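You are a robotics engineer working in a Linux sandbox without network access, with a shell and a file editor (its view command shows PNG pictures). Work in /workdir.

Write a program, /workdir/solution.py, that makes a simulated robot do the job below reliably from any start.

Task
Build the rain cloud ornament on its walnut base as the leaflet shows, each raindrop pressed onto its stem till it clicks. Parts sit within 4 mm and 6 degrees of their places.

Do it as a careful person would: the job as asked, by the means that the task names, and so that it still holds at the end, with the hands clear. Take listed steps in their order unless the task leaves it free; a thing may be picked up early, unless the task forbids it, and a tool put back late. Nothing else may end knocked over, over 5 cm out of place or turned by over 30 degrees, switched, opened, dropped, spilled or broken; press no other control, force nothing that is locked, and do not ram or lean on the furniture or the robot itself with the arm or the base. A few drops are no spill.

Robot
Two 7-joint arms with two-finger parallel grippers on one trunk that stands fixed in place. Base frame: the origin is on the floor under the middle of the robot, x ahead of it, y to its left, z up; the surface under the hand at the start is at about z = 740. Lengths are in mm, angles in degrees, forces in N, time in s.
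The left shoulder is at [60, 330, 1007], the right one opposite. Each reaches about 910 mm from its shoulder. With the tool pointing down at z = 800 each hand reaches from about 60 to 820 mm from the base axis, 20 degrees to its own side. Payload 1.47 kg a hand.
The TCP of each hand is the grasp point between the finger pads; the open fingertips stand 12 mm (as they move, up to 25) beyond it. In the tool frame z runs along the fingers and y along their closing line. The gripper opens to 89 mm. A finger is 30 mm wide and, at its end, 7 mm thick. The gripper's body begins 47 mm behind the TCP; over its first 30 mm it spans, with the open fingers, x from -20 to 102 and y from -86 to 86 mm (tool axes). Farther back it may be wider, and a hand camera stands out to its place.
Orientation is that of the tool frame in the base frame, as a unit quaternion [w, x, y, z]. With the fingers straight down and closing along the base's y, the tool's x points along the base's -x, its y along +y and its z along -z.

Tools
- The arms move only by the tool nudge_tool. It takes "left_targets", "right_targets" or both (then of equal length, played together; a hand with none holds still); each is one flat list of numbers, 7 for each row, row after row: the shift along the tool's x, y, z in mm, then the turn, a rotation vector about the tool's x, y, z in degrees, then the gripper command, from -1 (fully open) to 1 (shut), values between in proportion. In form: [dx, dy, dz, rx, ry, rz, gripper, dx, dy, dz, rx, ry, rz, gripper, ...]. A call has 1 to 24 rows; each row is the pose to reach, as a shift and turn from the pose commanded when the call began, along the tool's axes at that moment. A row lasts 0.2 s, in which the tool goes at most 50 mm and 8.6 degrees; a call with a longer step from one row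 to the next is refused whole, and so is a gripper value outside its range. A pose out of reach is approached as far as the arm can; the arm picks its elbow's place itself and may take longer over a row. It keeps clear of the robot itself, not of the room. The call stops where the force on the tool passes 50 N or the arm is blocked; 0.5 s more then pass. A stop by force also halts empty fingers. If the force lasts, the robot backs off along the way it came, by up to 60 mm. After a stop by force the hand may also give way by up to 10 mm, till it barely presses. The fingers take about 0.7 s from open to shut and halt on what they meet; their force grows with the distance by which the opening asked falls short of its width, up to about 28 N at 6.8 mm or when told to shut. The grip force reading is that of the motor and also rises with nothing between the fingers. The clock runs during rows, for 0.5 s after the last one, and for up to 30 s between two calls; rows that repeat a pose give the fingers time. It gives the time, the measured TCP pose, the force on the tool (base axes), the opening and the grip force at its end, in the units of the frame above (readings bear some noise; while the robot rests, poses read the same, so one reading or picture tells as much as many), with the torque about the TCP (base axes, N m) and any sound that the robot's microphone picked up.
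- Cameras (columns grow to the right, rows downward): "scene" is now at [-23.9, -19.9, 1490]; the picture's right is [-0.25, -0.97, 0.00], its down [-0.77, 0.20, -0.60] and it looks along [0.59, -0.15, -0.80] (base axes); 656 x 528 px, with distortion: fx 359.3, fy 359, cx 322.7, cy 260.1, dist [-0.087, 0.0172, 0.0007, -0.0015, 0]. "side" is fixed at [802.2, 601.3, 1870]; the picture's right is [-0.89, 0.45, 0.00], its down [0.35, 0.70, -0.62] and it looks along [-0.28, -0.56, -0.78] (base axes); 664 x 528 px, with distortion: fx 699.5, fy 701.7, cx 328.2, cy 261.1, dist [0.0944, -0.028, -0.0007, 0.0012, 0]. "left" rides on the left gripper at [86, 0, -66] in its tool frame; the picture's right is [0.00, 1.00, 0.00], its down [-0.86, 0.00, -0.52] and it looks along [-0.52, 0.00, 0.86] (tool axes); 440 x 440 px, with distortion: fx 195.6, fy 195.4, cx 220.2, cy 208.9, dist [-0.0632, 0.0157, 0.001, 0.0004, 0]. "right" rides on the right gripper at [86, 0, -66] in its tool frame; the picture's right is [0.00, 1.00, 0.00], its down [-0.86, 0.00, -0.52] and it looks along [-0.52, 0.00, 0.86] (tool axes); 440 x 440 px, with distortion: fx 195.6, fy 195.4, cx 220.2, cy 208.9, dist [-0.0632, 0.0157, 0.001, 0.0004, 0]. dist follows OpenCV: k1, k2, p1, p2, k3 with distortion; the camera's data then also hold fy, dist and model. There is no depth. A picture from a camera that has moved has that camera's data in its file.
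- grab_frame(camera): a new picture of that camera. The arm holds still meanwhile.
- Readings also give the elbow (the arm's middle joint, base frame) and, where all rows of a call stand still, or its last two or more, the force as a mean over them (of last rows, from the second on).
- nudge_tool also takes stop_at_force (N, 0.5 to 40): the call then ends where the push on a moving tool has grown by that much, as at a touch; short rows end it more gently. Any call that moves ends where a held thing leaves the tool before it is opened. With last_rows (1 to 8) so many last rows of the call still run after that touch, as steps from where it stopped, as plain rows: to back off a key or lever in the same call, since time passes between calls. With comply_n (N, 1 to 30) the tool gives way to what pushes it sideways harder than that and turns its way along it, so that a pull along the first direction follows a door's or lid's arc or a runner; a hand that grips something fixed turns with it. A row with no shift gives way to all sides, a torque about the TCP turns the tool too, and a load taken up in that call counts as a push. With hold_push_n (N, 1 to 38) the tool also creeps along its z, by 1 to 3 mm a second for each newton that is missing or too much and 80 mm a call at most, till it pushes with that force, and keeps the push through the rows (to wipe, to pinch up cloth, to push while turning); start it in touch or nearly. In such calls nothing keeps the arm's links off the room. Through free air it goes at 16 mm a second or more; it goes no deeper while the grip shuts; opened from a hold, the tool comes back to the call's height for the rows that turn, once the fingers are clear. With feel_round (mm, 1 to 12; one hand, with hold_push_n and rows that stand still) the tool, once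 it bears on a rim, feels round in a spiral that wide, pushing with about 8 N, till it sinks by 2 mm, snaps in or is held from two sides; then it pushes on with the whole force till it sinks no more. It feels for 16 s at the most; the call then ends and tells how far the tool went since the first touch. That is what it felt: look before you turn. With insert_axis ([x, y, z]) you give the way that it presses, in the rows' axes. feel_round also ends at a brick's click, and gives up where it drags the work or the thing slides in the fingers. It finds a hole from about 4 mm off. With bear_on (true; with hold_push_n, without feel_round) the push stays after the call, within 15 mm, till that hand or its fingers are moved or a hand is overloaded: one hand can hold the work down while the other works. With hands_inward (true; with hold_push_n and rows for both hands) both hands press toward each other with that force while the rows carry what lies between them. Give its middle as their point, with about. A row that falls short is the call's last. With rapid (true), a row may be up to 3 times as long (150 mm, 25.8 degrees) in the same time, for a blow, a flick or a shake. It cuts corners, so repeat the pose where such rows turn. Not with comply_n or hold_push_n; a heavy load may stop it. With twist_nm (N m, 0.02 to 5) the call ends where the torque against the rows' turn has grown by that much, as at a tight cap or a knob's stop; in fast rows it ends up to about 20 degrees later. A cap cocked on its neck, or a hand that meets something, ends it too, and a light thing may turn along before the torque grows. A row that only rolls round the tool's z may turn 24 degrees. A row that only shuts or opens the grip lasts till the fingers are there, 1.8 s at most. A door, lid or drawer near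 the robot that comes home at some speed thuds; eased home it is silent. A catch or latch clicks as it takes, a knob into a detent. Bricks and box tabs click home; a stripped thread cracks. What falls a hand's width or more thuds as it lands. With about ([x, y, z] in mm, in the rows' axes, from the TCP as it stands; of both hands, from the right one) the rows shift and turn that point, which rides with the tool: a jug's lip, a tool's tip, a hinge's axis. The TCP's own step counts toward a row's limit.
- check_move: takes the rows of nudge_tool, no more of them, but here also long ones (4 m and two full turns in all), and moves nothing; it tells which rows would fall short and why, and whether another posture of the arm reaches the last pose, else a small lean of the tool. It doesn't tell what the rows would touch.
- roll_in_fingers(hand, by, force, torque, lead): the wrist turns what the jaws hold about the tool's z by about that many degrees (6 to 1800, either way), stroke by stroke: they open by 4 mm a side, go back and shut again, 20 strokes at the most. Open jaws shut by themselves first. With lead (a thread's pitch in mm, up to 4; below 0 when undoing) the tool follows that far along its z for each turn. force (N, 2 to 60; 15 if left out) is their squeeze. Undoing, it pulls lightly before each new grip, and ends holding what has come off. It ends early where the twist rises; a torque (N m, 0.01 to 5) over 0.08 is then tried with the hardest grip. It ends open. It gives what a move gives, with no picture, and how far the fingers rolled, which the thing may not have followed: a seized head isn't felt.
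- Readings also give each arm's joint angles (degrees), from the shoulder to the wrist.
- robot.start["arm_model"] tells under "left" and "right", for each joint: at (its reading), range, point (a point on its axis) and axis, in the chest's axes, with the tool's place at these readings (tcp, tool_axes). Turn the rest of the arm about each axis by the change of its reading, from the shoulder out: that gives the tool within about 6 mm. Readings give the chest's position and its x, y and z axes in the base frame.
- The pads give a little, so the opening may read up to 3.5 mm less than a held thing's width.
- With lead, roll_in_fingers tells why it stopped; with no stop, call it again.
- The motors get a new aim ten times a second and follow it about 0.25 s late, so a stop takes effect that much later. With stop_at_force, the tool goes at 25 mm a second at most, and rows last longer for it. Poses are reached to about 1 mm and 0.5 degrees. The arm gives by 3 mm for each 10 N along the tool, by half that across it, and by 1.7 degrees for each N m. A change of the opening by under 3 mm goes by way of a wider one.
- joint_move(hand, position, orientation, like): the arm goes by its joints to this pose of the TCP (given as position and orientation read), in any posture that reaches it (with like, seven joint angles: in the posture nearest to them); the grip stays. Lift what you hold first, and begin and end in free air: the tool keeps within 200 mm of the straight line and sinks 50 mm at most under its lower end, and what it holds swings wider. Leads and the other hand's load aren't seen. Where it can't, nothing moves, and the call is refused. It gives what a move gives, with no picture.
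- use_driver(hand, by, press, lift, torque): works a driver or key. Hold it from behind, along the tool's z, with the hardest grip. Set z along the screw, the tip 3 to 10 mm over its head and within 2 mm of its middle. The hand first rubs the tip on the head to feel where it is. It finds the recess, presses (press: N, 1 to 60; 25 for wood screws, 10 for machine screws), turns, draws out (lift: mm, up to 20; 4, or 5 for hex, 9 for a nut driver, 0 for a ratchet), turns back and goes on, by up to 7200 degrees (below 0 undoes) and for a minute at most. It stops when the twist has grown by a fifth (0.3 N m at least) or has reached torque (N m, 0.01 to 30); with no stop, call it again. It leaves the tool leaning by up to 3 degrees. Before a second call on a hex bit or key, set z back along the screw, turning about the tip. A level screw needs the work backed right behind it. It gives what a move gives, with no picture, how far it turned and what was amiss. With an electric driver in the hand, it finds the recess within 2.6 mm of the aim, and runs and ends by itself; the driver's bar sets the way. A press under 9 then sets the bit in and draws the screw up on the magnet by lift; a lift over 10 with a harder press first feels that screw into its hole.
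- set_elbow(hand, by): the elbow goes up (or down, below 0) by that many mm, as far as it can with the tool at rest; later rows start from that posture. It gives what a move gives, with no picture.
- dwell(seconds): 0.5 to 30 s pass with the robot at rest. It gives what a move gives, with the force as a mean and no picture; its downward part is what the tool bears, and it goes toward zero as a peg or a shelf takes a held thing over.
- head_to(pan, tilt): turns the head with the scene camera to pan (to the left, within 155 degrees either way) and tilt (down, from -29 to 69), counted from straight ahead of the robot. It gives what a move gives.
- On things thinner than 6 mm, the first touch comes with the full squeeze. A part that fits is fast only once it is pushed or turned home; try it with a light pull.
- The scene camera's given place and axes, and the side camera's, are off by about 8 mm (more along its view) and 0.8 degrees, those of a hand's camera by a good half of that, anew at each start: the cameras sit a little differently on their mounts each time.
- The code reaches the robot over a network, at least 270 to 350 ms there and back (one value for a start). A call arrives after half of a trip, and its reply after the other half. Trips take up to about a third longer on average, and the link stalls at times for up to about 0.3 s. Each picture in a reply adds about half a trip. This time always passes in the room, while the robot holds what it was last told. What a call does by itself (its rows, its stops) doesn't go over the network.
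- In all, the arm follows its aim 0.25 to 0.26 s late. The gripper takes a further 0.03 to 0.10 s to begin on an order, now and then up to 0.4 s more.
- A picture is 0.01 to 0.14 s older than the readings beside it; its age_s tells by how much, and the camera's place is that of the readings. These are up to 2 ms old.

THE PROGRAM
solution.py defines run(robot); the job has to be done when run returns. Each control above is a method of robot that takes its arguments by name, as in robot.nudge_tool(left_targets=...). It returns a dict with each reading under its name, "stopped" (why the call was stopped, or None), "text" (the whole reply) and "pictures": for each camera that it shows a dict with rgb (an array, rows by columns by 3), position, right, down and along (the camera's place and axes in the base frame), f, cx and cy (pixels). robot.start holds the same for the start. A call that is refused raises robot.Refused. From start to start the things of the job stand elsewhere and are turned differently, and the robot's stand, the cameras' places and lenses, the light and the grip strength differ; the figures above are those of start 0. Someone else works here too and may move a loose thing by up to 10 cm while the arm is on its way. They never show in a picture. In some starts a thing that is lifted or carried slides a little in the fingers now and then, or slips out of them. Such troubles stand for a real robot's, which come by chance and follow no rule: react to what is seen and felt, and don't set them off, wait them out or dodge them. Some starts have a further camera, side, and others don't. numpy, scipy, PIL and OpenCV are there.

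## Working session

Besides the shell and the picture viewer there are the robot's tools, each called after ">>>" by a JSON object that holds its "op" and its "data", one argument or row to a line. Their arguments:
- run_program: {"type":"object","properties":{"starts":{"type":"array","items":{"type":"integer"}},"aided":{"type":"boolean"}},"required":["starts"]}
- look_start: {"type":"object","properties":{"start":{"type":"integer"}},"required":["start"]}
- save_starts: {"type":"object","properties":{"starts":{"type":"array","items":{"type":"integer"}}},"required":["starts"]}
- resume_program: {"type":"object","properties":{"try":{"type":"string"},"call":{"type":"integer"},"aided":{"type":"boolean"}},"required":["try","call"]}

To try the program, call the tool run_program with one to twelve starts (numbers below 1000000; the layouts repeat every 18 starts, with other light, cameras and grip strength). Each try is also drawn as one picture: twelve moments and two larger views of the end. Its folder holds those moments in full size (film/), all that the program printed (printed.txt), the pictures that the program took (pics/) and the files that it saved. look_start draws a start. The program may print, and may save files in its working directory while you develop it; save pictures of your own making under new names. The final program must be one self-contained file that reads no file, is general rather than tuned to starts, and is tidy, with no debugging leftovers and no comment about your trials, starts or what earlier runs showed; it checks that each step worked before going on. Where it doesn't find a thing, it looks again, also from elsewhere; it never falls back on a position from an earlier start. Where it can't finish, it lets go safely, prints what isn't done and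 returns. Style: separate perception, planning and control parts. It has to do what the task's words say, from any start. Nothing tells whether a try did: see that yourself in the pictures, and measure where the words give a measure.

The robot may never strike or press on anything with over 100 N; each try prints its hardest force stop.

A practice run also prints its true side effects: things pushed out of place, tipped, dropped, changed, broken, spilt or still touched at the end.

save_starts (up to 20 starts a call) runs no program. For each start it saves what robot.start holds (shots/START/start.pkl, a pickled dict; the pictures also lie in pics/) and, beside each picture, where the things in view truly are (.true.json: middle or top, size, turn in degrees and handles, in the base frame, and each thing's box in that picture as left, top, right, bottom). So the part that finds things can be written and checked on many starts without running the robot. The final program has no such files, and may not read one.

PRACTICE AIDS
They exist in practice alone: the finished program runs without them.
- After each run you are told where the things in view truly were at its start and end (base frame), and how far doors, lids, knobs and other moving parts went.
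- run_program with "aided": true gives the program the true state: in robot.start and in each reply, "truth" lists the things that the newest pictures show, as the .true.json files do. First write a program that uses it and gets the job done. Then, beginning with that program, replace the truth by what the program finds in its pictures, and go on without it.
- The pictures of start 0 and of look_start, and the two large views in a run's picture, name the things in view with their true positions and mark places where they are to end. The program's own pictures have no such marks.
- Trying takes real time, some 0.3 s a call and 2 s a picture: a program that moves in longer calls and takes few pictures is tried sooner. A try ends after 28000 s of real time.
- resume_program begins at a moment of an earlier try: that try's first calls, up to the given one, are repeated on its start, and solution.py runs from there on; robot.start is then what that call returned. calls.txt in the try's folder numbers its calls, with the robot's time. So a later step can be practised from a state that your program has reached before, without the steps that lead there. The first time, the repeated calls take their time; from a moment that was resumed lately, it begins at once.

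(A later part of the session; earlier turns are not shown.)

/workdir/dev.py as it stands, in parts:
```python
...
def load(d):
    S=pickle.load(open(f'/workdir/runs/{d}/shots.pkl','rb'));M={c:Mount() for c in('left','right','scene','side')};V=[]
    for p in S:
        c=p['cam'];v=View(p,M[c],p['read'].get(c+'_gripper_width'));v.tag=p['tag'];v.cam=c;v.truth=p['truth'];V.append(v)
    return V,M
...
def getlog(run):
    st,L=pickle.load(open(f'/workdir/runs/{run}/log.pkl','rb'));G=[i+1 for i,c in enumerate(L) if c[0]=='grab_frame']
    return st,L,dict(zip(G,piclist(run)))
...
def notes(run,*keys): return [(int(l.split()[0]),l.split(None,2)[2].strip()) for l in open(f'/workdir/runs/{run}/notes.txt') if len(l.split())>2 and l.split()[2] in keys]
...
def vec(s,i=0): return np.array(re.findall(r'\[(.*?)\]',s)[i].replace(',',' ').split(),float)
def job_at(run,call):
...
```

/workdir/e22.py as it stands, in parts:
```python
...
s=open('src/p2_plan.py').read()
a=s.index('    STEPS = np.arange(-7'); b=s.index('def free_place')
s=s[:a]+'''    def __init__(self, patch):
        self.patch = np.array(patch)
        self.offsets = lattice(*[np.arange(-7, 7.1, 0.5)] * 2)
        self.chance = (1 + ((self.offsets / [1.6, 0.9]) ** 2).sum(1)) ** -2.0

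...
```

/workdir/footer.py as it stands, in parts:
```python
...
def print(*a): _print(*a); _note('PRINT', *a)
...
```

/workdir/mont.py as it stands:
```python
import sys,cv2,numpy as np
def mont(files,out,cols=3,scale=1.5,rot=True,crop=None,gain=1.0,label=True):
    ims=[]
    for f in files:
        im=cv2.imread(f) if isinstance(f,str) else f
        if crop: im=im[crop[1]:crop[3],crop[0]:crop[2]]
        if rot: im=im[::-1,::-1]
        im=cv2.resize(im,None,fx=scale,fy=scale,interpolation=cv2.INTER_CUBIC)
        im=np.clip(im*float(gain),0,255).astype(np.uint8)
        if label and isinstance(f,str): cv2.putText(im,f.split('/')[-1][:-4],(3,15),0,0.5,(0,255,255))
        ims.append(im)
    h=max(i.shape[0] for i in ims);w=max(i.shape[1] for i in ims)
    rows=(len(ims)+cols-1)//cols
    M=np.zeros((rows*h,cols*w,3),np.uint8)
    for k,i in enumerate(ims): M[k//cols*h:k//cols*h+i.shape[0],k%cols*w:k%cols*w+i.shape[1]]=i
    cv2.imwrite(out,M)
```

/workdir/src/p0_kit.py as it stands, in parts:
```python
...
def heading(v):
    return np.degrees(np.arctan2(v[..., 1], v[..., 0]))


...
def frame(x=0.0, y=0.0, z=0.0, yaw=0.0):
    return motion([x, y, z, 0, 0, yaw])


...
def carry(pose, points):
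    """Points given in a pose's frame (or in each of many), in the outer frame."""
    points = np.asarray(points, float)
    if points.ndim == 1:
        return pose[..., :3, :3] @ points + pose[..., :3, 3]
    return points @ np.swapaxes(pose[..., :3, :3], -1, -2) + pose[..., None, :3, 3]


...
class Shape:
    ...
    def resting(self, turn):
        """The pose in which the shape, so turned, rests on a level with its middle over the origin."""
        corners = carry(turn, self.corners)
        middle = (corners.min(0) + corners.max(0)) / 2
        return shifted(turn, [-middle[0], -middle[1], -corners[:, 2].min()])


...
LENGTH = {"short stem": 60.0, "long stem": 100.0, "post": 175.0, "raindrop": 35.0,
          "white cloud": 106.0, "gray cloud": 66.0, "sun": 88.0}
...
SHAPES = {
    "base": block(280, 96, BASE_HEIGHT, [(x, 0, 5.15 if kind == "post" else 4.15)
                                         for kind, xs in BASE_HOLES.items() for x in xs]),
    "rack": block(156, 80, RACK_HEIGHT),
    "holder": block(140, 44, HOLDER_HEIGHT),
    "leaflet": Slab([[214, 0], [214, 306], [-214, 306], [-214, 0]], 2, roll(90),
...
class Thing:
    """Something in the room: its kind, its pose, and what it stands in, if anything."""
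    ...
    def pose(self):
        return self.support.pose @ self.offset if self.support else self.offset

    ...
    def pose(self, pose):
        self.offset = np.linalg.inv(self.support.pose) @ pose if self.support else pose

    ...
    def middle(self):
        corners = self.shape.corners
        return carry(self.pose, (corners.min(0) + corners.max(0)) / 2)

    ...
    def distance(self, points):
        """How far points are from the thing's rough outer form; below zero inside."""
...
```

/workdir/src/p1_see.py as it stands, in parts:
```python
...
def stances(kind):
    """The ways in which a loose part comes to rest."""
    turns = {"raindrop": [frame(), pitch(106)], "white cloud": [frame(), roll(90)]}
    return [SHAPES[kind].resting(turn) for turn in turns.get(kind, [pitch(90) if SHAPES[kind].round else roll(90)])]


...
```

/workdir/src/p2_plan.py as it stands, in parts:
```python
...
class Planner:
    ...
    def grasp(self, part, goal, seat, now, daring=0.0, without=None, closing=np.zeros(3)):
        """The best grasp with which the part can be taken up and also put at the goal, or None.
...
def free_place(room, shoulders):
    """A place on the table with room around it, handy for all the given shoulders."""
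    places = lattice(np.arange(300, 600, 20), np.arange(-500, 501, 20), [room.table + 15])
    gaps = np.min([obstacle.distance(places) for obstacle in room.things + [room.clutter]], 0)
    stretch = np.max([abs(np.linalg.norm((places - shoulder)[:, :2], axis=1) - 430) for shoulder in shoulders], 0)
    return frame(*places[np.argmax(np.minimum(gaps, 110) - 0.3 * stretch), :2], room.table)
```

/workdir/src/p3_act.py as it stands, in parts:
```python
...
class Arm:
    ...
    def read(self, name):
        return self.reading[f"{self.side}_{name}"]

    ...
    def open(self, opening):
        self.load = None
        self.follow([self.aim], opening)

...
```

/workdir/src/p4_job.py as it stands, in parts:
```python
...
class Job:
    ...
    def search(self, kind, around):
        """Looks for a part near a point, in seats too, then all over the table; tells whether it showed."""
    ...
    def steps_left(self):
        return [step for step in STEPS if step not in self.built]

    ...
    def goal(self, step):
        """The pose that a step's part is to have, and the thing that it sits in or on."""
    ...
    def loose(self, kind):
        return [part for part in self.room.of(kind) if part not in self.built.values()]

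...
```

>>> {"op": "run_program", "data": {
  "starts": [0,1,3,8,12,16],
  "aided": true
}}

```text
start 0: the program ran to its end; ended at 392 s after 155 calls; force stops 0; side effects: none; picture: runs/034_start0/film.png
truly, at the start (base frame, mm): walnut base middle [422.0, -240.0, 753.0], turned -168.0 degrees; brass post middle [642.0, 110.0, 832.0], turned -90.0 degrees; brass post middle [642.0, -10.0, 832.0], turned -90.0 degrees; short stem middle [598.0, 90.0, 775.0], turned -90.0 degrees; long stem middle [642.0, 70.0, 795.0], turned -90.0 degrees; short stem middle [598.0, 50.0, 775.0], turned -90.0 degrees; long stem middle [642.0, 30.0, 795.0], turned -90.0 degrees; short stem middle [598.0, 10.0, 775.0], turned -90.0 degrees; white cloud middle [707.0, -408.0, 793.0], turned -86.0 degrees; small gray cloud middle [540.0, -410.0, 779.0], turned -90.0 degrees; sun middle [540.0, -500.0, 790.0], turned -90.0 degrees; raindrop middle [605.0, -239.0, 758.0], turned -68.0 degrees; raindrop middle [466.0, 200.0, 758.0], turned -175.0 degrees; raindrop middle [630.0, -181.0, 758.0], turned 31.0 degrees; raindrop middle [494.0, 98.0, 758.0], turned -146.0 degrees; raindrop middle [503.0, -86.0, 758.0], turned 9.0 degrees
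truly, at the end (base frame, mm): walnut base middle [422.0, -238.0, 753.0], turned -168.0 degrees; brass post middle [314.0, -261.0, 835.0], turned -12.0 degrees; brass post middle [530.0, -216.0, 835.0], turned -111.0 degrees; short stem middle [598.0, 90.0, 775.0], turned -90.0 degrees; long stem middle [642.0, 70.0, 795.0], turned -90.0 degrees; short stem middle [598.0, 50.0, 775.0], turned -90.0 degrees; long stem middle [642.0, 30.0, 795.0], turned -90.0 degrees; short stem middle [598.0, 10.0, 775.0], turned -90.0 degrees; white cloud middle [422.0, -238.0, 956.0], turned -168.0 degrees; small gray cloud middle [480.0, -226.0, 1002.0], turned -168.0 degrees; sun middle [364.0, -251.0, 1013.0], turned -168.0 degrees; raindrop middle [605.0, -239.0, 758.0], turned -68.0 degrees; raindrop middle [466.0, 200.0, 758.0], turned -175.0 degrees; raindrop middle [630.0, -181.0, 758.0], turned 31.0 degrees; raindrop middle [494.0, 98.0, 758.0], turned -146.0 degrees; raindrop middle [503.0, -86.0, 758.0], turned 9.0 degrees
The ornament is built.
t 392.0 cpu 23

start 1: the program ran to its end; ended at 366 s after 146 calls; force stops 0; side effects: none; picture: runs/034_start1/film.png
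truly, at the start (base frame, mm): walnut base middle [585.0, -260.0, 753.0], turned -90.0 degrees; brass post middle [642.0, 60.0, 832.0], turned -90.0 degrees; brass post middle [642.0, -60.0, 832.0], turned -90.0 degrees; short stem middle [598.0, 40.0, 775.0], turned -90.0 degrees; long stem middle [642.0, 20.0, 795.0], turned -90.0 degrees; short stem middle [598.0, 0.0, 775.0], turned -90.0 degrees; long stem middle [642.0, -20.0, 795.0], turned -90.0 degrees; short stem middle [598.0, -40.0, 775.0], turned -90.0 degrees; white cloud middle [671.0, -351.0, 793.0], turned -86.0 degrees; small gray cloud middle [540.0, -460.0, 779.0], turned -90.0 degrees; sun middle [540.0, -550.0, 790.0], turned -90.0 degrees; raindrop middle [382.0, -30.0, 758.0], turned 172.0 degrees; raindrop middle [515.0, -77.0, 758.0], turned 115.0 degrees; raindrop middle [380.0, -278.0, 758.0], turned -170.0 degrees; raindrop middle [707.0, -13.0, 758.0], turned -55.0 degrees; raindrop middle [699.0, -179.0, 758.0], turned 164.0 degrees
truly, at the end (base frame, mm): walnut base middle [585.0, -256.0, 753.0], turned -91.0 degrees; brass post middle [584.0, -366.0, 835.0], turned -123.0 degrees; brass post middle [586.0, -146.0, 835.0], turned -90.0 degrees; short stem middle [598.0, 40.0, 775.0], turned -90.0 degrees; long stem middle [642.0, 20.0, 795.0], turned -90.0 degrees; short stem middle [598.0, 0.0, 775.0], turned -90.0 degrees; long stem middle [642.0, -20.0, 795.0], turned -90.0 degrees; short stem middle [598.0, -40.0, 775.0], turned -90.0 degrees; white cloud middle [584.0, -256.0, 956.0], turned -91.0 degrees; small gray cloud middle [585.0, -196.0, 1002.0], turned -91.0 degrees; sun middle [584.0, -316.0, 1013.0], turned -91.0 degrees; raindrop middle [382.0, -30.0, 758.0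], turned 172.0 degrees; raindrop middle [515.0, -77.0, 758.0], turned 115.0 degrees; raindrop middle [380.0, -278.0, 758.0], turned -170.0 degrees; raindrop middle [707.0, -13.0, 758.0], turned -55.0 degrees; raindrop middle [699.0, -179.0, 758.0], turned 164.0 degrees
The ornament is built.
t 366.1 cpu 24

start 3: the program ran to its end; ended at 2404 s after 1006 calls; force stops 0; side effects: none; picture: runs/034_start3/film.png
truly, at the start (base frame, mm): walnut base middle [579.0, -186.0, 753.0], turned 86.0 degrees; brass post middle [642.0, 110.0, 832.0], turned -90.0 degrees; brass post middle [642.0, -10.0, 832.0], turned -90.0 degrees; short stem middle [598.0, 90.0, 775.0], turned -90.0 degrees; long stem middle [642.0, 70.0, 795.0], turned -90.0 degrees; short stem middle [598.0, 50.0, 775.0], turned -90.0 degrees; long stem middle [642.0, 30.0, 795.0], turned -90.0 degrees; short stem middle [598.0, 10.0, 775.0], turned -90.0 degrees; white cloud middle [728.0, -444.0, 793.0], turned -62.0 degrees; small gray cloud middle [540.0, -410.0, 779.0], turned -90.0 degrees; sun middle [540.0, -500.0, 790.0], turned -90.0 degrees; raindrop middle [527.0, 66.0, 758.0], turned 56.0 degrees; raindrop middle [447.0, -204.0, 758.0], turned 116.0 degrees; raindrop middle [476.0, -155.0, 758.0], turned 71.0 degrees; raindrop middle [482.0, 199.0, 758.0], turned 16.0 degrees; raindrop middle [417.0, -395.0, 758.0], turned 148.0 degrees
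truly, at the end (base frame, mm): walnut base middle [577.0, -187.0, 753.0], turned 86.0 degrees; brass post middle [585.0, -77.0, 835.0], turned -95.0 degrees; brass post middle [569.0, -297.0, 835.0], turned -107.0 degrees; short stem middle [598.0, 90.0, 775.0], turned -90.0 degrees; long stem middle [642.0, 70.0, 795.0], turned -90.0 degrees; short stem middle [598.0, 50.0, 775.0], turned -90.0 degrees; long stem middle [642.0, 30.0, 795.0], turned -90.0 degrees; short stem middle [598.0, 10.0, 775.0], turned -90.0 degrees; white cloud middle [576.0, -187.0, 956.0], turned 86.0 degrees; small gray cloud middle [540.0, -410.0, 779.0], turned -90.0 degrees; sun middle [360.0, 1.0, 764.0], turned -90.0 degrees; raindrop middle [527.0, 66.0, 758.0], turned 56.0 degrees; raindrop middle [447.0, -204.0, 758.0], turned 116.0 degrees; raindrop middle [476.0, -155.0, 758.0], turned 71.0 degrees; raindrop middle [482.0, 199.0, 758.0], turned 16.0 degrees; raindrop middle [417.0, -395.0, 758.0], turned 148.0 degrees
sun at +60 mm: the sun didn't go in
sun at +60 mm: the sun didn't go in
sun at +60 mm: the fingers missed the sun
sun at +60 mm: no loose sun is to be seen
sun at +60 mm: no loose sun is to be seen
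sun at +60 mm: no loose sun is to be seen
sun at +60 mm: no loose sun is to be seen
sun at +60 mm: no loose sun is to be seen
sun at +60 mm: no loose sun is to be seen
Giving up, as the sun at +60 mm failed 9 times. Not done: sun at +60 mm; gray cloud at -60 mm.
t 2403.8 cpu 261

start 8: the program ran to its end; ended at 540 s after 200 calls; force stops 0; side effects: none; picture: runs/034_start8/film.png
truly, at the start (base frame, mm): walnut base middle [590.0, -200.0, 753.0], turned -86.0 degrees; brass post middle [642.0, 110.0, 832.0], turned -90.0 degrees; brass post middle [642.0, -10.0, 832.0], turned -90.0 degrees; short stem middle [598.0, 90.0, 775.0], turned -90.0 degrees; long stem middle [642.0, 70.0, 795.0], turned -90.0 degrees; short stem middle [598.0, 50.0, 775.0], turned -90.0 degrees; long stem middle [642.0, 30.0, 795.0], turned -90.0 degrees; short stem middle [598.0, 10.0, 775.0], turned -90.0 degrees; white cloud middle [703.0, -427.0, 793.0], turned -99.0 degrees; small gray cloud middle [540.0, -410.0, 779.0], turned -90.0 degrees; sun middle [540.0, -500.0, 790.0], turned -90.0 degrees; raindrop middle [336.0, 12.0, 758.0], turned 145.0 degrees; raindrop middle [388.0, -81.0, 758.0], turned -47.0 degrees; raindrop middle [468.0, 102.0, 758.0], turned 151.0 degrees; raindrop middle [677.0, 177.0, 758.0], turned 152.0 degrees; raindrop middle [477.0, -176.0, 758.0], turned -167.0 degrees
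truly, at the end (base frame, mm): walnut base middle [589.0, -202.0, 753.0], turned -86.0 degrees; brass post middle [582.0, -430.0, 745.0], turned 174.0 degrees; brass post middle [582.0, -92.0, 835.0], turned -86.0 degrees; short stem middle [598.0, 90.0, 775.0], turned -90.0 degrees; long stem middle [642.0, 70.0, 795.0], turned -90.0 degrees; short stem middle [598.0, 50.0, 775.0], turned -90.0 degrees; long stem middle [642.0, 30.0, 795.0], turned -90.0 degrees; short stem middle [598.0, 10.0, 775.0], turned -90.0 degrees; white cloud middle [703.0, -427.0, 793.0], turned -99.0 degrees; small gray cloud middle [540.0, -410.0, 779.0], turned -90.0 degrees; sun middle [540.0, -500.0, 790.0], turned -90.0 degrees; raindrop middle [336.0, 12.0, 758.0], turned 145.0 degrees; raindrop middle [388.0, -81.0, 758.0], turned -47.0 degrees; raindrop middle [468.0, 102.0, 758.0], turned 151.0 degrees; raindrop middle [677.0, 177.0, 758.0], turned 152.0 degrees; raindrop middle [477.0, -176.0, 758.0], turned -167.0 degrees
post at +110 mm: the post slipped out of the fingers
post at +110 mm: no hand can get at the post
post at +110 mm: no hand can get at the post
post at +110 mm: no hand can get at the post
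post at +110 mm: no hand can get at the post
post at +110 mm: no hand can get at the post
post at +110 mm: no hand can get at the post
post at +110 mm: no hand can get at the post
post at +110 mm: no hand can get at the post
Giving up, as the post at +110 mm failed 9 times. Not done: post at +110 mm; white cloud at +0 mm; sun at +60 mm; gray cloud at -60 mm.
t 539.4 cpu 123

start 12: the program ran to its end; ended at 431 s after 161 calls; force stops 0; side effects: none; picture: runs/034_start12/film.png
truly, at the start (base frame, mm): walnut base middle [570.0, -326.0, 753.0], turned 179.0 degrees; brass post middle [692.0, 60.0, 832.0], turned -90.0 degrees; brass post middle [692.0, -60.0, 832.0], turned -90.0 degrees; short stem middle [648.0, 40.0, 775.0], turned -90.0 degrees; long stem middle [692.0, 20.0, 795.0], turned -90.0 degrees; short stem middle [648.0, 0.0, 775.0], turned -90.0 degrees; long stem middle [692.0, -20.0, 795.0], turned -90.0 degrees; short stem middle [648.0, -40.0, 775.0], turned -90.0 degrees; white cloud middle [675.0, -533.0, 793.0], turned -84.0 degrees; small gray cloud middle [590.0, -460.0, 779.0], turned -90.0 degrees; sun middle [590.0, -550.0, 790.0], turned -90.0 degrees; raindrop middle [456.0, -54.0, 758.0], turned -74.0 degrees; raindrop middle [549.0, -241.0, 758.0], turned -72.0 degrees; raindrop middle [596.0, -106.0, 758.0], turned 78.0 degrees; raindrop middle [683.0, -158.0, 758.0], turned 8.0 degrees; raindrop middle [534.0, -75.0, 758.0], turned -132.0 degrees
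truly, at the end (base frame, mm): walnut base middle [567.0, -327.0, 753.0], turned 179.0 degrees; brass post middle [457.0, -325.0, 835.0], turned -60.0 degrees; brass post middle [677.0, -329.0, 835.0], turned -122.0 degrees; short stem middle [648.0, 40.0, 775.0], turned -90.0 degrees; long stem middle [692.0, 20.0, 795.0], turned -90.0 degrees; short stem middle [648.0, 0.0, 775.0], turned -90.0 degrees; long stem middle [692.0, -20.0, 795.0], turned -90.0 degrees; short stem middle [648.0, -40.0, 775.0], turned -90.0 degrees; white cloud middle [568.0, -327.0, 956.0], turned 179.0 degrees; small gray cloud middle [627.0, -328.0, 1002.0], turned 178.0 degrees; sun middle [508.0, -326.0, 1013.0], turned 179.0 degrees; raindrop middle [456.0, -54.0, 758.0], turned -74.0 degrees; raindrop middle [549.0, -241.0, 758.0], turned -72.0 degrees; raindrop middle [596.0, -106.0, 758.0], turned 78.0 degrees; raindrop middle [683.0, -158.0, 758.0], turned 8.0 degrees; raindrop middle [534.0, -75.0, 758.0], turned -132.0 degrees
The ornament is built.
t 431.1 cpu 32

start 16: the program ran to its end; ended at 381 s after 149 calls; force stops 0; side effects: none; picture: runs/034_start16/film.png
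truly, at the start (base frame, mm): walnut base middle [614.0, -302.0, 753.0], turned 90.0 degrees; brass post middle [642.0, 110.0, 832.0], turned -90.0 degrees; brass post middle [642.0, -10.0, 832.0], turned -90.0 degrees; short stem middle [598.0, 90.0, 775.0], turned -90.0 degrees; long stem middle [642.0, 70.0, 795.0], turned -90.0 degrees; short stem middle [598.0, 50.0, 775.0], turned -90.0 degrees; long stem middle [642.0, 30.0, 795.0], turned -90.0 degrees; short stem middle [598.0, 10.0, 775.0], turned -90.0 degrees; white cloud middle [700.0, -401.0, 793.0], turned -87.0 degrees; small gray cloud middle [540.0, -410.0, 779.0], turned -90.0 degrees; sun middle [540.0, -500.0, 790.0], turned -90.0 degrees; raindrop middle [452.0, -38.0, 758.0], turned 117.0 degrees; raindrop middle [585.0, -69.0, 758.0], turned -170.0 degrees; raindrop middle [426.0, -102.0, 758.0], turned -81.0 degrees; raindrop middle [506.0, 175.0, 758.0], turned -95.0 degrees; raindrop middle [469.0, -189.0, 758.0], turned -13.0 degrees
truly, at the end (base frame, mm): walnut base middle [615.0, -302.0, 753.0], turned 90.0 degrees; brass post middle [614.0, -192.0, 835.0], turned -103.0 degrees; brass post middle [616.0, -412.0, 835.0], turned -103.0 degrees; short stem middle [598.0, 90.0, 775.0], turned -90.0 degrees; long stem middle [642.0, 70.0, 795.0], turned -90.0 degrees; short stem middle [598.0, 50.0, 775.0], turned -90.0 degrees; long stem middle [642.0, 30.0, 795.0], turned -90.0 degrees; short stem middle [598.0, 10.0, 775.0], turned -90.0 degrees; white cloud middle [615.0, -303.0, 956.0], turned 90.0 degrees; small gray cloud middle [615.0, -362.0, 1002.0], turned 90.0 degrees; sun middle [615.0, -243.0, 1013.0], turned 90.0 degrees; raindrop middle [452.0, -38.0, 758.0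], turned 117.0 degrees; raindrop middle [585.0, -69.0, 758.0], turned -170.0 degrees; raindrop middle [426.0, -102.0, 758.0], turned -81.0 degrees; raindrop middle [506.0, 175.0, 758.0], turned -95.0 degrees; raindrop middle [469.0, -189.0, 758.0], turned -13.0 degrees
The ornament is built.
t 381.3 cpu 26
```

```bash
cd /workdir && for s in 0 1 3 8 12 16; do echo == $s; grep -E "GAUGE|FORCEDLEAN" runs/034_start$s/notes.txt | cut -c1-150; done; echo; awk '/TAKE r sun/{f=1} f' runs/034_start3/notes.txt | grep -v "feel\|tight" | head -60 | cut -c1-170
```

```text
== 0
51 t133 FORCEDLEAN ('post', -110) [0.9 3.3] [-1.7, -1.7, -0.5]
54 t137 GAUGE post [-0.4 -0.5 -0. ] true mid [-0.6 -0.9 -0.8] 0
67 t175 FORCEDLEAN ('post', 110) [-1.9  1.8] [0.6, -0.9, -0.6]
70 t179 GAUGE post [ 0.2  0.4 -0. ] true mid [-0.5 -0.4 -0.8] 0
84 t216 FORCEDLEAN ('white cloud', 0) [9.  0.7] [-0.6, 0.0, -0.9]
96 t238 GAUGE white cloud [-0.6 -0.8  0.1] true mid [-1.2 -1.3 -0.3] 0
132 t331 FORCEDLEAN ('gray cloud', -60.0) [-4.9 -1.8] [-0.6, 0.3, -0.6]
153 t383 GAUGE white cloud [ 0.3 -0.3  0.1] true mid [-0.4 -0.5 -0.3] 0
== 1
49 t130 FORCEDLEAN ('post', -110) [2.7 3.7] [-0.5, -2.2, 0.4]
52 t134 GAUGE post [ 0.2  0.6 -0. ] true mid [ 0.2  0.3 -0.8] 0
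63 t167 FORCEDLEAN ('post', 110) [-1.3  2.3] [0.7, -1.6, 0.1]
66 t170 GAUGE post [ 0.3  1.  -0. ] true mid [-0.1 -0.1 -0.8] 0
79 t206 FORCEDLEAN ('white cloud', 0) [-6.6  6.1] [0.8, -1.6, -1.7]
93 t236 GAUGE white cloud [-9.3  0.6 -0.2] true mid [-6.9  0.7 -0.3] 2
105 t263 GAUGE white cloud [-0.  -0.2  0.3] true mid [ 0.9 -0.3 -0.3] 0
134 t339 FORCEDLEAN ('gray cloud', -60.0) [-0.1  8. ] [-0.4, -1.1, 0.1]
144 t357 GAUGE white cloud [-0.8 -0.2  0.4] true mid [-0.1 -0.1 -0.3] 0
== 3
49 t134 FORCEDLEAN ('post', -110) [-2.5 -1.7] [1.5, 0.8, 0.0]
52 t137 GAUGE post [ 0.5  1.4 -0. ] true mid [-1.   0.4 -0.3] 0
64 t172 FORCEDLEAN ('post', 110) [-3.9 -0.8] [1.2, 1.0, -0.5]
67 t175 GAUGE post [ 0.1  1.7 -0. ] true mid [-1.2  0.9 -0.3] 0
81 t215 FORCEDLEAN ('white cloud', 0) [ 8.4 -0.9] [-0.3, -1.1, 0.6]
103 t262 GAUGE white cloud [-0.1  0.7  0.8] true mid [-0.3  0.7  0.2] 0
298 t602 GAUGE white cloud [-10.8   1.9   0.8] true mid [-8.4  1.9  0.2] 3
310 t631 GAUGE white cloud [-0.2  0.2  0.8] true mid [-0.3  0.9  0.2] 0
== 8
49 t133 FORCEDLEAN ('post', -110) [-1.7 -4.5] [0.3, 2.5, 0.1]
52 t137 GAUGE post [ 0.2  0.  -0. ] true mid [-0.4  0.1 -0.9] 0
== 12
49 t135 FORCEDLEAN ('post', -110) [ 0.1 -3.3] [0.1, 2.0, 0.3]
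52 t139 GAUGE post [ 0.1  0.1 -0. ] true mid [-0.7 -0.6 -0.2] 0
63 t173 FORCEDLEAN ('post', 110) [-3.3  0.1] [2.2, -0.9, 0.2]
66 t177 GAUGE post [-0.3 -0.1 -0. ] true mid [-0.1 -1.  -0.2] 0
80 t222 FORCEDLEAN ('white cloud', 0) [4.9 2.3] [-0.8, -0.5, -0.4]
92 t246 GAUGE white cloud [ 0.3  7.8 -0.1] true mid [-0.6  5.9  0.4] 2
106 t282 GAUGE white cloud [-0.3  0.7  0.2] true mid [-0.5 -0.1  0.4] 0
137 t367 FORCEDLEAN ('gray cloud', -60.0) [-6.5  3. ] [-0.1, -0.3, -0.4]
159 t422 GAUGE white cloud [1.1 0.3 0.1] true mid [ 0.6 -0.3  0.4] 0
== 16
50 t132 FORCEDLEAN ('post', -110) [ 2.2 -3.1] [-0.7, 1.9, -0.3]
53 t135 GAUGE post [ 0.5  1.5 -0. ] true mid [-0.4  0.6 -0.8] 0
64 t169 FORCEDLEAN ('post', 110) [0.1 4. ] [-0.9, -1.4, 2.0]
67 t172 GAUGE post [-0.   0.6 -0. ] true mid [ 0.   1.1 -0.8] 0
81 t212 FORCEDLEAN ('white cloud', 0) [4.  7.8] [-0.2, -1.2, -2.1]
101 t257 GAUGE white cloud [ 0.  -0.7  0.5] true mid [-0.6 -0.5 -0.3] 0
132 t342 FORCEDLEAN ('gray cloud', -60.0) [-2.9  5.4] [-0.1, -0.6, -1.0]
148 t376 GAUGE white cloud [-1.  -0.9  0.9] true mid [-0.6 -0.2 -0.3] 0

103 t262 TAKE r sun [ 541. -501.  818.] yaw90 tilt0 cost0.4
111 t286 held sun true-est(tool) [-0.5  0.7 19.4] tilt 9 w 9.9 27.8
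111 t286 track white cloud True 0.95 [ 1.  -0.4  0.1] true-est [-0.8 -0.2  0.2]
115 t294 PECK [ 581. -127. 1041.] yaw-94 tilt-0 rim24.0 touch42.8 left42.9
115 t294 MISS [-0.4  0.9]
118 t297 held sun true-est(tool) [-1.3  0.8 20.4] tilt 9 w 9.9 27.9
118 t297 track white cloud True 0.95 [ 0.1 -0.5 -0.3] true-est [-1.3 -0.3  0.2]
121 t305 RIM 37.3
125 t311 PECK [ 581. -127. 1041.] yaw-94 tilt-0 rim37.3 touch43.9 left43.8
125 t311 MISS [0.3 0.4]
128 t314 held sun true-est(tool) [-0.6  1.  19.7] tilt 9 w 9.9 27.9
128 t314 track white cloud True 0.95 [0.2 0.4 0.2] true-est [-1.   0.5  0.2]
132 t321 PECK [ 581. -125. 1041.] yaw-94 tilt-0 rim43.9 touch42.9 left42.9
132 t321 MISS [-0.9 -0.5]
135 t324 held sun true-est(tool) [-0.8  0.3 20.7] tilt 9 w 9.9 27.3
135 t324 track white cloud True 0.95 [ 0.2 -0.1 -0.1] true-est [-1.1  0.2  0.2]
139 t332 PECK [ 581. -128. 1041.] yaw-94 tilt-0 rim43.9 touch42.6 left42.5
139 t332 MISS [ 1.4 -0.1]
142 t335 held sun true-est(tool) [-0.9  0.7 20.5] tilt 9 w 9.9 28.0
142 t335 track white cloud True 0.95 [-0.7  1.  -0.1] true-est [-1.  -0.1  0.2]
146 t342 PECK [ 580. -124. 1041.] yaw-94 tilt-0 rim43.9 touch43.1 left43.0
146 t342 MISS [-2.6  0.9]
149 t345 held sun true-est(tool) [-1.8  0.2 20.7] tilt 9 w 9.9 27.9
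149 t345 track white cloud True 0.95 [ 0.4 -1.1  0. ] true-est [-1.1  0.6  0.2]
153 t352 PECK [ 581. -130. 1041.] yaw-94 tilt-0 rim43.9 touch42.2 left42.2
153 t352 MISS [2.8 0.5]
156 t355 held sun true-est(tool) [-0.8 -0.1 19.7] tilt 9 w 9.9 27.4
156 t355 track white cloud True 0.95 [-0.2  0.4 -0.1] true-est [-0.7 -0.2  0.2]
160 t363 PECK [ 580. -125. 1041.] yaw-94 tilt-0 rim43.9 touch42.9 left42.8
160 t363 MISS [-2.2 -0.2]
163 t366 held sun true-est(tool) [-0.7  0.3 20.2] tilt 9 w 9.9 27.9
163 t366 track white cloud True 0.96 [-0.1 -1.   0. ] true-est [-0.6 -0.1  0.2]
167 t373 PECK [ 580. -128. 1041.] yaw-94 tilt-0 rim43.9 touch42.3 left42.3
167 t373 MISS [ 1.1 -0.4]
168 t374 PRINT sun at +60 mm: the sun didn't go in
172 t380 held sun true-est(tool) [-1.4  0.2 20. ] tilt 9 w 9.9 28.3
172 t380 track white cloud True 0.95 [0.5 0.2 0. ] true-est [-0.5  0.4  0.2]
176 t387 PECK [ 582. -126. 1041.] yaw-94 tilt-0 rim24.0 touch42.5 left42.5
176 t387 MISS [-0.3  0.6]
179 t390 held sun true-est(tool) [-0.8  0.1 20.4] tilt 9 w 9.9 27.8
179 t390 track white cloud True 0.95 [-0.4  0.  -0. ] true-est [-0.5  0.8  0.2]
182 t398 RIM 36.3
186 t404 PECK [ 581. -127. 1041.] yaw-94 tilt-0 rim36.3 touch42.9 left42.9
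186 t404 MISS [-0.1  0.1]
189 t407 held sun true-est(tool) [-1.   0.4 20. ] tilt 9 w 9.9 27.5
189 t407 track white cloud True 0.89 [-4.3  7.3 -0.4] true-est [0.2 0.5 0.2]
193 t414 PECK [ 574. -132. 1041.] yaw-94 tilt-0 rim42.9 touch42.1 left42.2
193 t414 MISS [1.  0.5]
196 t417 held sun true-est(tool) [-1.5  0.8 20. ] tilt 9 w 9.9 27.9
196 t417 track white cloud True 0.91 [3.3 0.2 0.2] true-est [0.1 0.2 0.2]
200 t424 PECK [ 574. -125. 1041.] yaw-94 tilt-0 rim42.9 touch42.8 left42.6
200 t424 MISS [-1.8  0.2]
203 t427 held sun true-est(tool) [-1.1  0.4 20. ] tilt 9 w 9.9 28.1
203 t427 track white cloud True 0.92 [ 0.5 -0.5  0. ] true-est [ 0.5 -0.2  0.2]
207 t435 PECK [ 574. -129. 1041.] yaw-94 tilt-0 rim42.9 touch42.2 left42.2
207 t435 MISS [2.  0.1]
210 t438 held sun true-est(tool) [-1.   0.5 19.3] tilt 9 w 9.9 27.5
210 t438 track white cloud True 0.89 [-0.1  0.7  0.1] true-est [ 0.3 -0.2  0.2]
214 t445 PECK [ 573. -127. 1041.] yaw-94 tilt-0 rim42.9 touch42.4 left42.4
214 t445 MISS [-1.  -0.6]
```

```bash
cd /workdir && cat > t1.py <<'EOF'
import glob,re,numpy as np
for f in sorted(glob.glob('runs/0*/notes.txt')):
    L=open(f).read().split('\n');cur=None;out=[]
    for l in L:
        w=l.split()
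        if len(w)<3: continue
        if w[2]=='TAKE': cur=dict(first=None,pecks=0,take=l)
        if cur is None: continue
        if w[2]=='held' and cur['first'] is None:
            v=np.array(re.findall(r'\[(.*?)\]',l)[0].split(),float);cur['first']=(w[0],l.split('held ')[1].split(' true')[0],v,int(l.split('tilt ')[1].split()[0]))
        if w[2]=='PECK': cur['pecks']+=1
        if w[2] in('SEATED','PRINT') and cur['first']:
            c,k,v,t=cur['first']
            if (np.linalg.norm(v)>4.5 or 3<t<170) and np.linalg.norm(v)<40: print(f[5:-10],c,k,v,'tilt',t,'pecks',cur['pecks'],w[2],' '.join(w[-4:]) if w[2]=='PRINT' else '')
            cur=None
EOF
python t1.py | tail -70; awk '$1>=228' runs/034_start3/notes.txt | grep -v "feel\|tight\|MISS" | head -32 | cut -c1-220
```

```text
011_start17 221 raindrop [ 1.1 -0.4  0.5] tilt 106 pecks 0 SEATED 
012_start16 428 raindrop [0.4 0.4 0.9] tilt 4 pecks 0 SEATED 
012_start2 101 sun [-27.6  -0.2 -16.3] tilt 40 pecks 0 SEATED 
012_start3 209 sun [-0.8  0.1  6.7] tilt 1 pecks 0 SEATED 
012_start5 552 raindrop [-0.6  0.7  0.4] tilt 5 pecks 0 SEATED 
012_start6 484 post [ -8.4  -0.2 -12.8] tilt 170 pecks 0 SEATED 
014_start21 116 long stem [-1.1  0.5 16.6] tilt 0 pecks 0 PRINT stem didn't go in
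014_start21 294 white cloud [-1.   1.5  9.5] tilt 0 pecks 0 SEATED 
014_start21 343 gray cloud [-0.3  0.8  3.5] tilt 5 pecks 0 SEATED 
014_start29 300 white cloud [-2.9 -1.  35.1] tilt 1 pecks 0 PRINT out of the fingers
015_start28 135 raindrop [0.1 0.1 2.5] tilt 4 pecks 0 SEATED 
015_start28 278 white cloud [-0.9 -0.2  5.2] tilt 0 pecks 0 SEATED 
016_start56 240 white cloud [-0.2 -0.6 31.2] tilt 0 pecks 0 SEATED 
016_start59 166 raindrop [-0.8  0.1  3.1] tilt 6 pecks 0 PRINT the raindrop didn't click
016_start62 247 white cloud [-0.5  0.3  6.1] tilt 0 pecks 0 SEATED 
016_start62 264 sun [-1.3  0.1  5.3] tilt 0 pecks 0 SEATED 
016_start64 335 sun [3.3 0.  1.2] tilt 6 pecks 0 SEATED 
016_start83 289 sun [0.5 0.7 5.5] tilt 1 pecks 0 SEATED 
025_start47 260 post [ 9.4 -0.9 15. ] tilt 0 pecks 0 SEATED 
025_start52 77 short stem [ 1.8 -0.6 12.6] tilt 1 pecks 0 SEATED 
025_start54 282 gray cloud [ 0.7 -0.   7.4] tilt 0 pecks 0 SEATED 
025_start63 529 raindrop [11.4  1.   2.1] tilt 106 pecks 0 PRINT raindrop didn't go in
025_start63 691 raindrop [2.1 0.  6.2] tilt 103 pecks 0 PRINT nothing under the raindrop
025_start68 160 short stem [-3.8  1.  -3.3] tilt 0 pecks 0 PRINT out of the fingers
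025_start68 190 short stem [-4.3 -1.8 -2.1] tilt 1 pecks 0 PRINT out of the fingers
025_start69 208 post [ 8.7 -0.5 14.2] tilt 1 pecks 0 SEATED 
027_start16 403 raindrop [ 1.2 -1.8 -1.3] tilt 6 pecks 1 SEATED 
027_start3 107 white cloud [-0.2  0.   4.6] tilt 0 pecks 1 SEATED 
027_start9 52 post [13.4 -0.4 21.4] tilt 0 pecks 2 SEATED 
028_start84 241 post [ 3.7 -1.   5.1] tilt 0 pecks 1 SEATED 
028_start88 80 short stem [ 2.  -0.1 10.5] tilt 0 pecks 1 SEATED 
028_start88 263 sun [ 0.1 -0.8  6. ] tilt 0 pecks 1 SEATED 
028_start90 272 gray cloud [0.2 0.8 5.1] tilt 0 pecks 1 SEATED 
030_start101 209 post [ 0.9 -0.4  1.5] tilt 18 pecks 0 PRINT way there; nothing moved
034_start3 111 sun [-0.5  0.7 19.4] tilt 9 pecks 8 PRINT sun didn't go in
228 t465 PECK [ 572. -123. 1041.] yaw-94 tilt-0 rim42.9 touch43.3 left43.0
229 t467 PRINT sun at +60 mm: the sun didn't go in
237 t487 PECK [ 541. -502.  818.] yaw90 tilt-0 rim16.0 touch35.5 left35.6
241 t495 RIM 36.6
245 t501 PECK [ 541. -501.  818.] yaw90 tilt-0 rim36.6 touch35.5 left35.5
250 t509 PECK [ 540. -502.  818.] yaw90 tilt-0 rim36.6 touch35.5 left35.5
255 t516 PECK [ 541. -504.  818.] yaw90 tilt-0 rim36.6 touch36.2 left36.0
260 t524 PECK [ 540. -500.  818.] yaw90 tilt-0 rim36.6 touch35.3 left35.3
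265 t532 PECK [ 540. -502.  818.] yaw90 tilt-0 rim36.6 touch35.5 left35.6
270 t540 PECK [ 540. -504.  818.] yaw90 tilt-0 rim36.6 touch35.8 left35.8
275 t548 PECK [ 540. -499.  818.] yaw90 tilt-0 rim36.6 touch35.2 left35.2
277 t552 SETDOWN right [360. -20. 812.] yaw90 tilt-0
286 t576 track base True 0.95 [-0.2 -0.1 -0. ] true-est [0.6 0.9 0.2]
292 t589 tally white cloud (0, 2) 3
292 t589 FEELFOR (('white cloud', 0),) {'in_doubt': False}
298 t602 GAUGE white cloud [-10.8   1.9   0.8] true mid [-8.4  1.9  0.2] 3
310 t631 track base True 0.95 [-0.   0.1  0. ] true-est [0.7 0.9 0.2]
310 t631 GAUGE white cloud [-0.2  0.2  0.8] true mid [-0.3  0.9  0.2] 0
310 t631 TAKE r sun [360. -20. 812.] yaw-90 tilt7 cost0.8
312 t636 track sun True 0.72 [ 2.3  0.4 -0.3] true-est [ -0.3  24.5 -19.8]
315 t643 PRINT sun at +60 mm: the fingers missed the sun
318 t648 SEARCH sun [360.3 -23.6 739.8]
323 t661 UNWIND right 41 [ 10 -15  34  98   8  94 -33]
344 t714 UNWIND left 40 [  1 -16  32  98   8  94 -31]
349 t727 UNWIND right 83 [ 18 -34 -55  96 -28 102  21]
353 t738 UNWIND right 57 [-41 -20  45  98  14  95  24]
364 t770 UNWIND left 61 [ -4 -20 -47  97 -15  96   8]
368 t781 UNWIND left 56 [-39 -19  43  98  13  95  25]
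373 t795 UNWIND right 54 [-10 -18 -43  98 -12  95   6]
378 t807 UNWIND right 68 [-23 -24  51  97  18  98  51]
389 t834 UNWIND left 40 [-25 -15 -32  98  -8  94   2]
396 t851 UNWIND right 49 [-16 -17 -39  97 -10  95   4]
```

View /workdir/runs/034_start8/film.png

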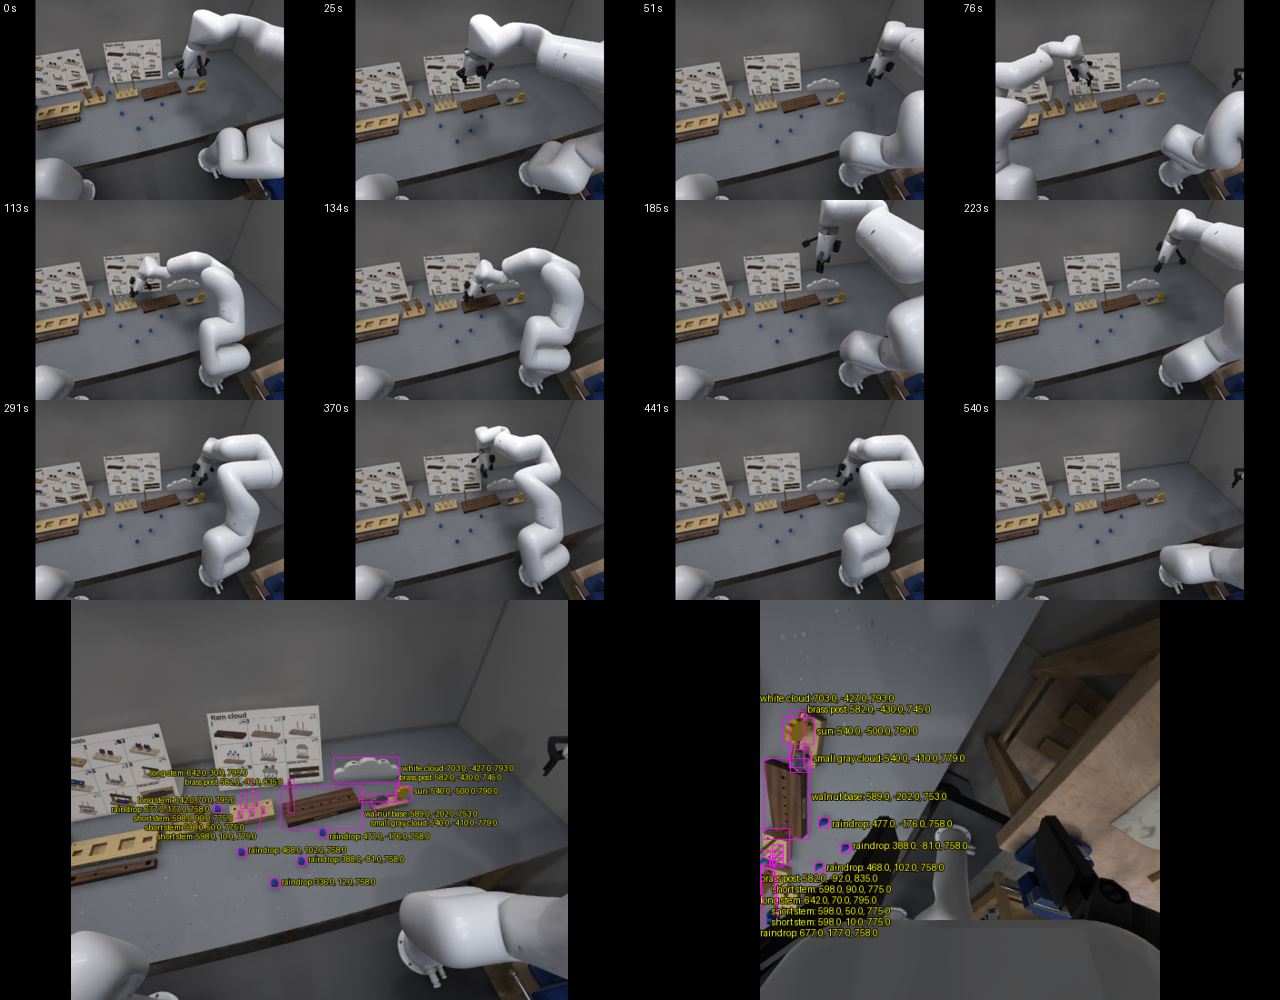

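```bash
cd /workdir && sed -n '/^def stances/,/^def /p' src/p1_see.py | head -30; cat > t2.py <<'EOF'
import glob,re
for f in sorted(glob.glob('runs/0*/notes.txt')):
    L=open(f).read().split('\n');s=None;slip=False
    for l in L:
        w=l.split()
        if len(w)<3: continue
        if 'slipped' in l: slip=True
        if w[2]=='SEARCH': s=l
        if w[2]=='FOUND' and slip:
            slip=False;m=re.search(r"'centre': \[(.*?)\]",l);t=re.search(r"'tilt': (\d+)",l)
            if m: print(f[5:-10],s.split('SEARCH ')[1],'->',m.group(1),t.group(1))
EOF
python t2.py > /tmp/falls.txt; wc -l /tmp/falls.txt; python - <<'EOF'
import re,numpy as np,collections
D=collections.defaultdict(list)
for l in open('/tmp/falls.txt'):
    k=l.split(None,1)[1].split(' [')[0];a=np.array(re.search(r'\[(.*?)\]',l).group(1).split(),float);b=np.array(l.split('-> ')[1].replace(',',' ').split(),float)
    D[k].append((int(np.linalg.norm(a[:2]-b[:2])),int(b[2]-740),int(b[3])))
for k,v in D.items(): print(k,len(v),sorted(v))
EOF
ls runs | grep -E "^(025|028|016|015)" | tr '\n' ' '
```

```text
def stances(kind):
    """The ways in which a loose part comes to rest."""
    turns = {"raindrop": [frame(), pitch(106)], "white cloud": [frame(), roll(90)]}
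    return [SHAPES[kind].resting(turn) for turn in turns.get(kind, [pitch(90) if SHAPES[kind].round else roll(90)])]


class Room:
    """What is known of the things on the table."""

    def __init__(self):
        self.table = TABLE_Z
        self.things = []
        self.clutter = None
        self.strays = []

    def of(self, *kinds):
        return [thing for thing in self.things if thing.kind in kinds]

    def lose(self, part):
        """Notes that a part has to be looked for, beginning where its foot was."""
        self.things = [thing for thing in self.things if thing is not part]
        self.strays.append((part.kind, part.pose[:3, 3]))

    def top(self):
        """The height of the highest part."""
        return max([carry(part.pose, part.shape.skin)[:, 2].max() for part in self.of(*LENGTH)], default=self.table)

    def floors(self):
        """A map of how far above the table a part would rest; below zero where none is looked for."""
        ground = lattice(AREA_X, AREA_Y, [self.table + 10])
99 /tmp/falls.txt
raindrop 30 [(0, 18, 0), (0, 18, 0), (1, 18, 0), (1, 18, 0), (7, 18, 0), (8, 18, 0), (19, 10, 106), (56, 10, 106), (60, 10, 106), (66, 10, 106), (67, 10, 106), (75, 18, 0), (83, 10, 106), (95, 18, 0), (109, 10, 106), (110, 10, 106), (134, 36, 106), (158, 10, 106), (165, 10, 106), (170, 10, 106), (177, 10, 106), (182, 18, 0), (193, 10, 106), (198, 10, 106), (264, 10, 106), (285, 18, 0), (327, 10, 106), (407, 10, 106), (438, 10, 106), (920, 10, 106)]
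post 14 [(0, 92, 0), (1, 92, 0), (5, 5, 90), (41, 31, 90), (55, 31, 90), (57, 26, 76), (59, 82, 23), (60, 5, 90), (84, 20, 100), (90, 5, 90), (97, 20, 100), (119, 5, 90), (176, 92, 0), (204, 5, 90)]
sun 7 [(0, 50, 0), (17, 42, 73), (30, 59, 40), (45, 29, 92), (122, 24, 66), (128, 5, 90), (217, 5, 90)]
gray cloud 7 [(0, 39, 0), (1, 39, 0), (1, 262, 0), (71, 19, 116), (172, 5, 90), (206, 5, 90), (319, 5, 90)]
short stem 22 [(1, 35, 0), (2, 38, 0), (8, 4, 90), (18, 4, 90), (23, 30, 90), (24, 30, 90), (27, 30, 90), (31, 4, 90), (42, 4, 90), (54, 4, 90), (63, 34, 90), (68, 4, 90), (73, 4, 90), (74, 4, 90), (95, 4, 90), (96, 35, 0), (102, 4, 90), (106, 4, 90), (154, 4, 90), (218, 35, 0), (223, 35, 0), (290, 34, 90)]
long stem 18 [(0, 55, 0), (0, 55, 0), (1, 55, 0), (40, 55, 0), (45, 34, 90), (46, 4, 90), (47, 4, 90), (48, 4, 90), (56, 4, 90), (57, 20, 71), (63, 4, 90), (80, 4, 90), (91, 4, 90), (100, 4, 90), (107, 4, 90), (128, 4, 90), (193, 4, 90), (240, 55, 0)]
white cloud 1 [(107, 12, 90)]
015_start21 015_start27 015_start28 015_start29 015_start30 015_start32 015_start41 015_start43 015_start46 015_start47 016_start54 016_start56 016_start58 016_start59 016_start60 016_start61 016_start62 016_start64 016_start65 016_start77 016_start80 016_start83 025_start19 025_start47 025_start52 025_start54 025_start61 025_start63 025_start64 025_start66 025_start67 025_start68 025_start69 025_start71 028_start84 028_start85 028_start86 028_start87 028_start88 028_start89 028_start90 028_start91 028_start92 028_start93 028_start94 028_start95 
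```

```bash
cd /workdir && cat > mc.py <<'EOF'
from dev import *
import os
RUNS=['028_start%d'%s for s in range(84,96)]+['025_start61','025_start64','025_start47','025_start63','016_start60','016_start62']
KINDS=sys.argv[3].split(',');N=int(sys.argv[2]);part_i=int(sys.argv[1])
def state(run):
    f=f'/tmp/mc_{run}.pkl'
    if not os.path.exists(f):
        global survey
        S=survey(run);old=survey;survey=lambda r:S;out={}
        for k in LENGTH:
            c=[(c,t) for c,t in notes(run,'TAKE') if t[2:].startswith(k)][-1];J=job_at(run,c[0]);out[k]=(J.room,J.built,J.base,vec(c[1]))
        survey=old
        for r,b,_,_ in out.values():
            for t in r.things+list(b.values()): t.shape=None
        pickle.dump(out,open(f,'wb'))
    out=pickle.load(open(f,'rb'))
    for r,b,_,_ in out.values():
        for t in r.things+list(b.values()): t.shape=SHAPES[t.kind]
    return out
def cases(run,k):
    st=getlog(run)[0]
    class Rb: start=st;Refused=KeyError
    J=Job(Rb);r,J.built,J.base,src=state(run)[k];J.room.__dict__.update(r.__dict__);R=J.room
    old=min(J.loose(k),key=lambda t:np.linalg.norm(t.middle-src));R.things.remove(old);step=next(s for s in J.steps_left() if s[0]==k);dst=J.goal(step)[0][:3,3]
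    rng=np.random.default_rng(int(run.split('start')[1]));n=0
    while n<N:
        p=src+(dst-src)*rng.uniform(.1,1)+rng.normal(0,130 if k=='raindrop' else 70,3)
        t=Thing(k,frame(*p[:2],R.table,rng.uniform(0,360))@stances(k)[-1]);pts=carry(t.pose,np.vstack([t.shape.skin,t.shape.core]))
        if min(o.distance(pts).min() for o in R.things+[R.clutter])<1 or not 210<p[0]<940: continue
        n+=1;R.things.append(t);yield J,t,step;R.things.remove(t)
if __name__=='__main__':
  for k in KINDS:
    bad=tot=0;t0=time.time()
    for run in RUNS[part_i::2]:
        for J,t,step in cases(run,k):
            place=free_place(J.room,[a.kinematics.shoulder for a in J.arms]);tot+=1
            if not any(a.planner.grasp(t,place@frame(yaw=y)@t.shape.resting(t.pose),None,a.pose) for y in (0,135) for a in J.arms[::-1]):
                bad+=1
                if len(sys.argv)>4: print('  ',run,k,t.middle.round(),int(heading(t.pose[:3,2])))
    print(k,bad,'/',tot,round(time.time()-t0),flush=True)
EOF
export OMP_NUM_THREADS=1 OPENBLAS_NUM_THREADS=1; (python mc.py 0 10 "short stem,long stem,post,raindrop,sun,gray cloud" > /tmp/a0 2>&1 & python mc.py 1 10 "short stem,long stem,post,raindrop,sun,gray cloud" > /tmp/a1 2>&1; wait); tail /tmp/a0 /tmp/a1
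```

```text
==> /tmp/a0 <==
  File "/workdir/mc.py", line 35, in <module>
    for J,t,step in cases(run,k):
                    ~~~~~^^^^^^^
  File "/workdir/mc.py", line 23, in cases
    J=Job(Rb);r,J.built,J.base,src=state(run)[k];J.room.__dict__.update(r.__dict__);R=J.room
                                   ~~~~~^^^^^
  File "/workdir/mc.py", line 11, in state
    c=[(c,t) for c,t in notes(run,'TAKE') if t[2:].startswith(k)][-1];J=job_at(run,c[0]);out[k]=(J.room,J.built,J.base,vec(c[1]))
      ~~~~~~~~~~~~~~~~~~~~~~~~~~~~~~~~~~~~~~~~~~~~~~~~~~~~~~~~~~~^^^^
IndexError: list index out of range

==> /tmp/a1 <==
  File "/workdir/mc.py", line 35, in <module>
    for J,t,step in cases(run,k):
                    ~~~~~^^^^^^^
  File "/workdir/mc.py", line 23, in cases
    J=Job(Rb);r,J.built,J.base,src=state(run)[k];J.room.__dict__.update(r.__dict__);R=J.room
                                   ~~~~~^^^^^
  File "/workdir/mc.py", line 11, in state
    c=[(c,t) for c,t in notes(run,'TAKE') if t[2:].startswith(k)][-1];J=job_at(run,c[0]);out[k]=(J.room,J.built,J.base,vec(c[1]))
      ~~~~~~~~~~~~~~~~~~~~~~~~~~~~~~~~~~~~~~~~~~~~~~~~~~~~~~~~~~~^^^^
IndexError: list index out of range
```

```bash
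cd /workdir && grep -l "SEATED ('gray" runs/0{15,16,25,28}*/notes.txt | sed 's/runs.//;s/.notes.txt//' | awk -Fstart '{printf "%s:%d ", $0, $2%18}'
```

```text
015_start21:3 015_start27:9 015_start28:10 015_start29:11 015_start30:12 015_start32:14 015_start41:5 015_start43:7 015_start46:10 015_start47:11 016_start56:2 016_start58:4 016_start60:6 016_start62:8 016_start64:10 016_start65:11 016_start77:5 016_start80:8 016_start83:11 025_start19:1 025_start47:11 025_start52:16 025_start54:0 025_start64:10 025_start66:12 025_start67:13 025_start69:15 025_start71:17 028_start84:12 028_start85:13 028_start86:14 028_start87:15 028_start88:16 028_start89:17 028_start90:0 028_start91:1 028_start92:2 028_start93:3 028_start94:4 028_start95:5 
```

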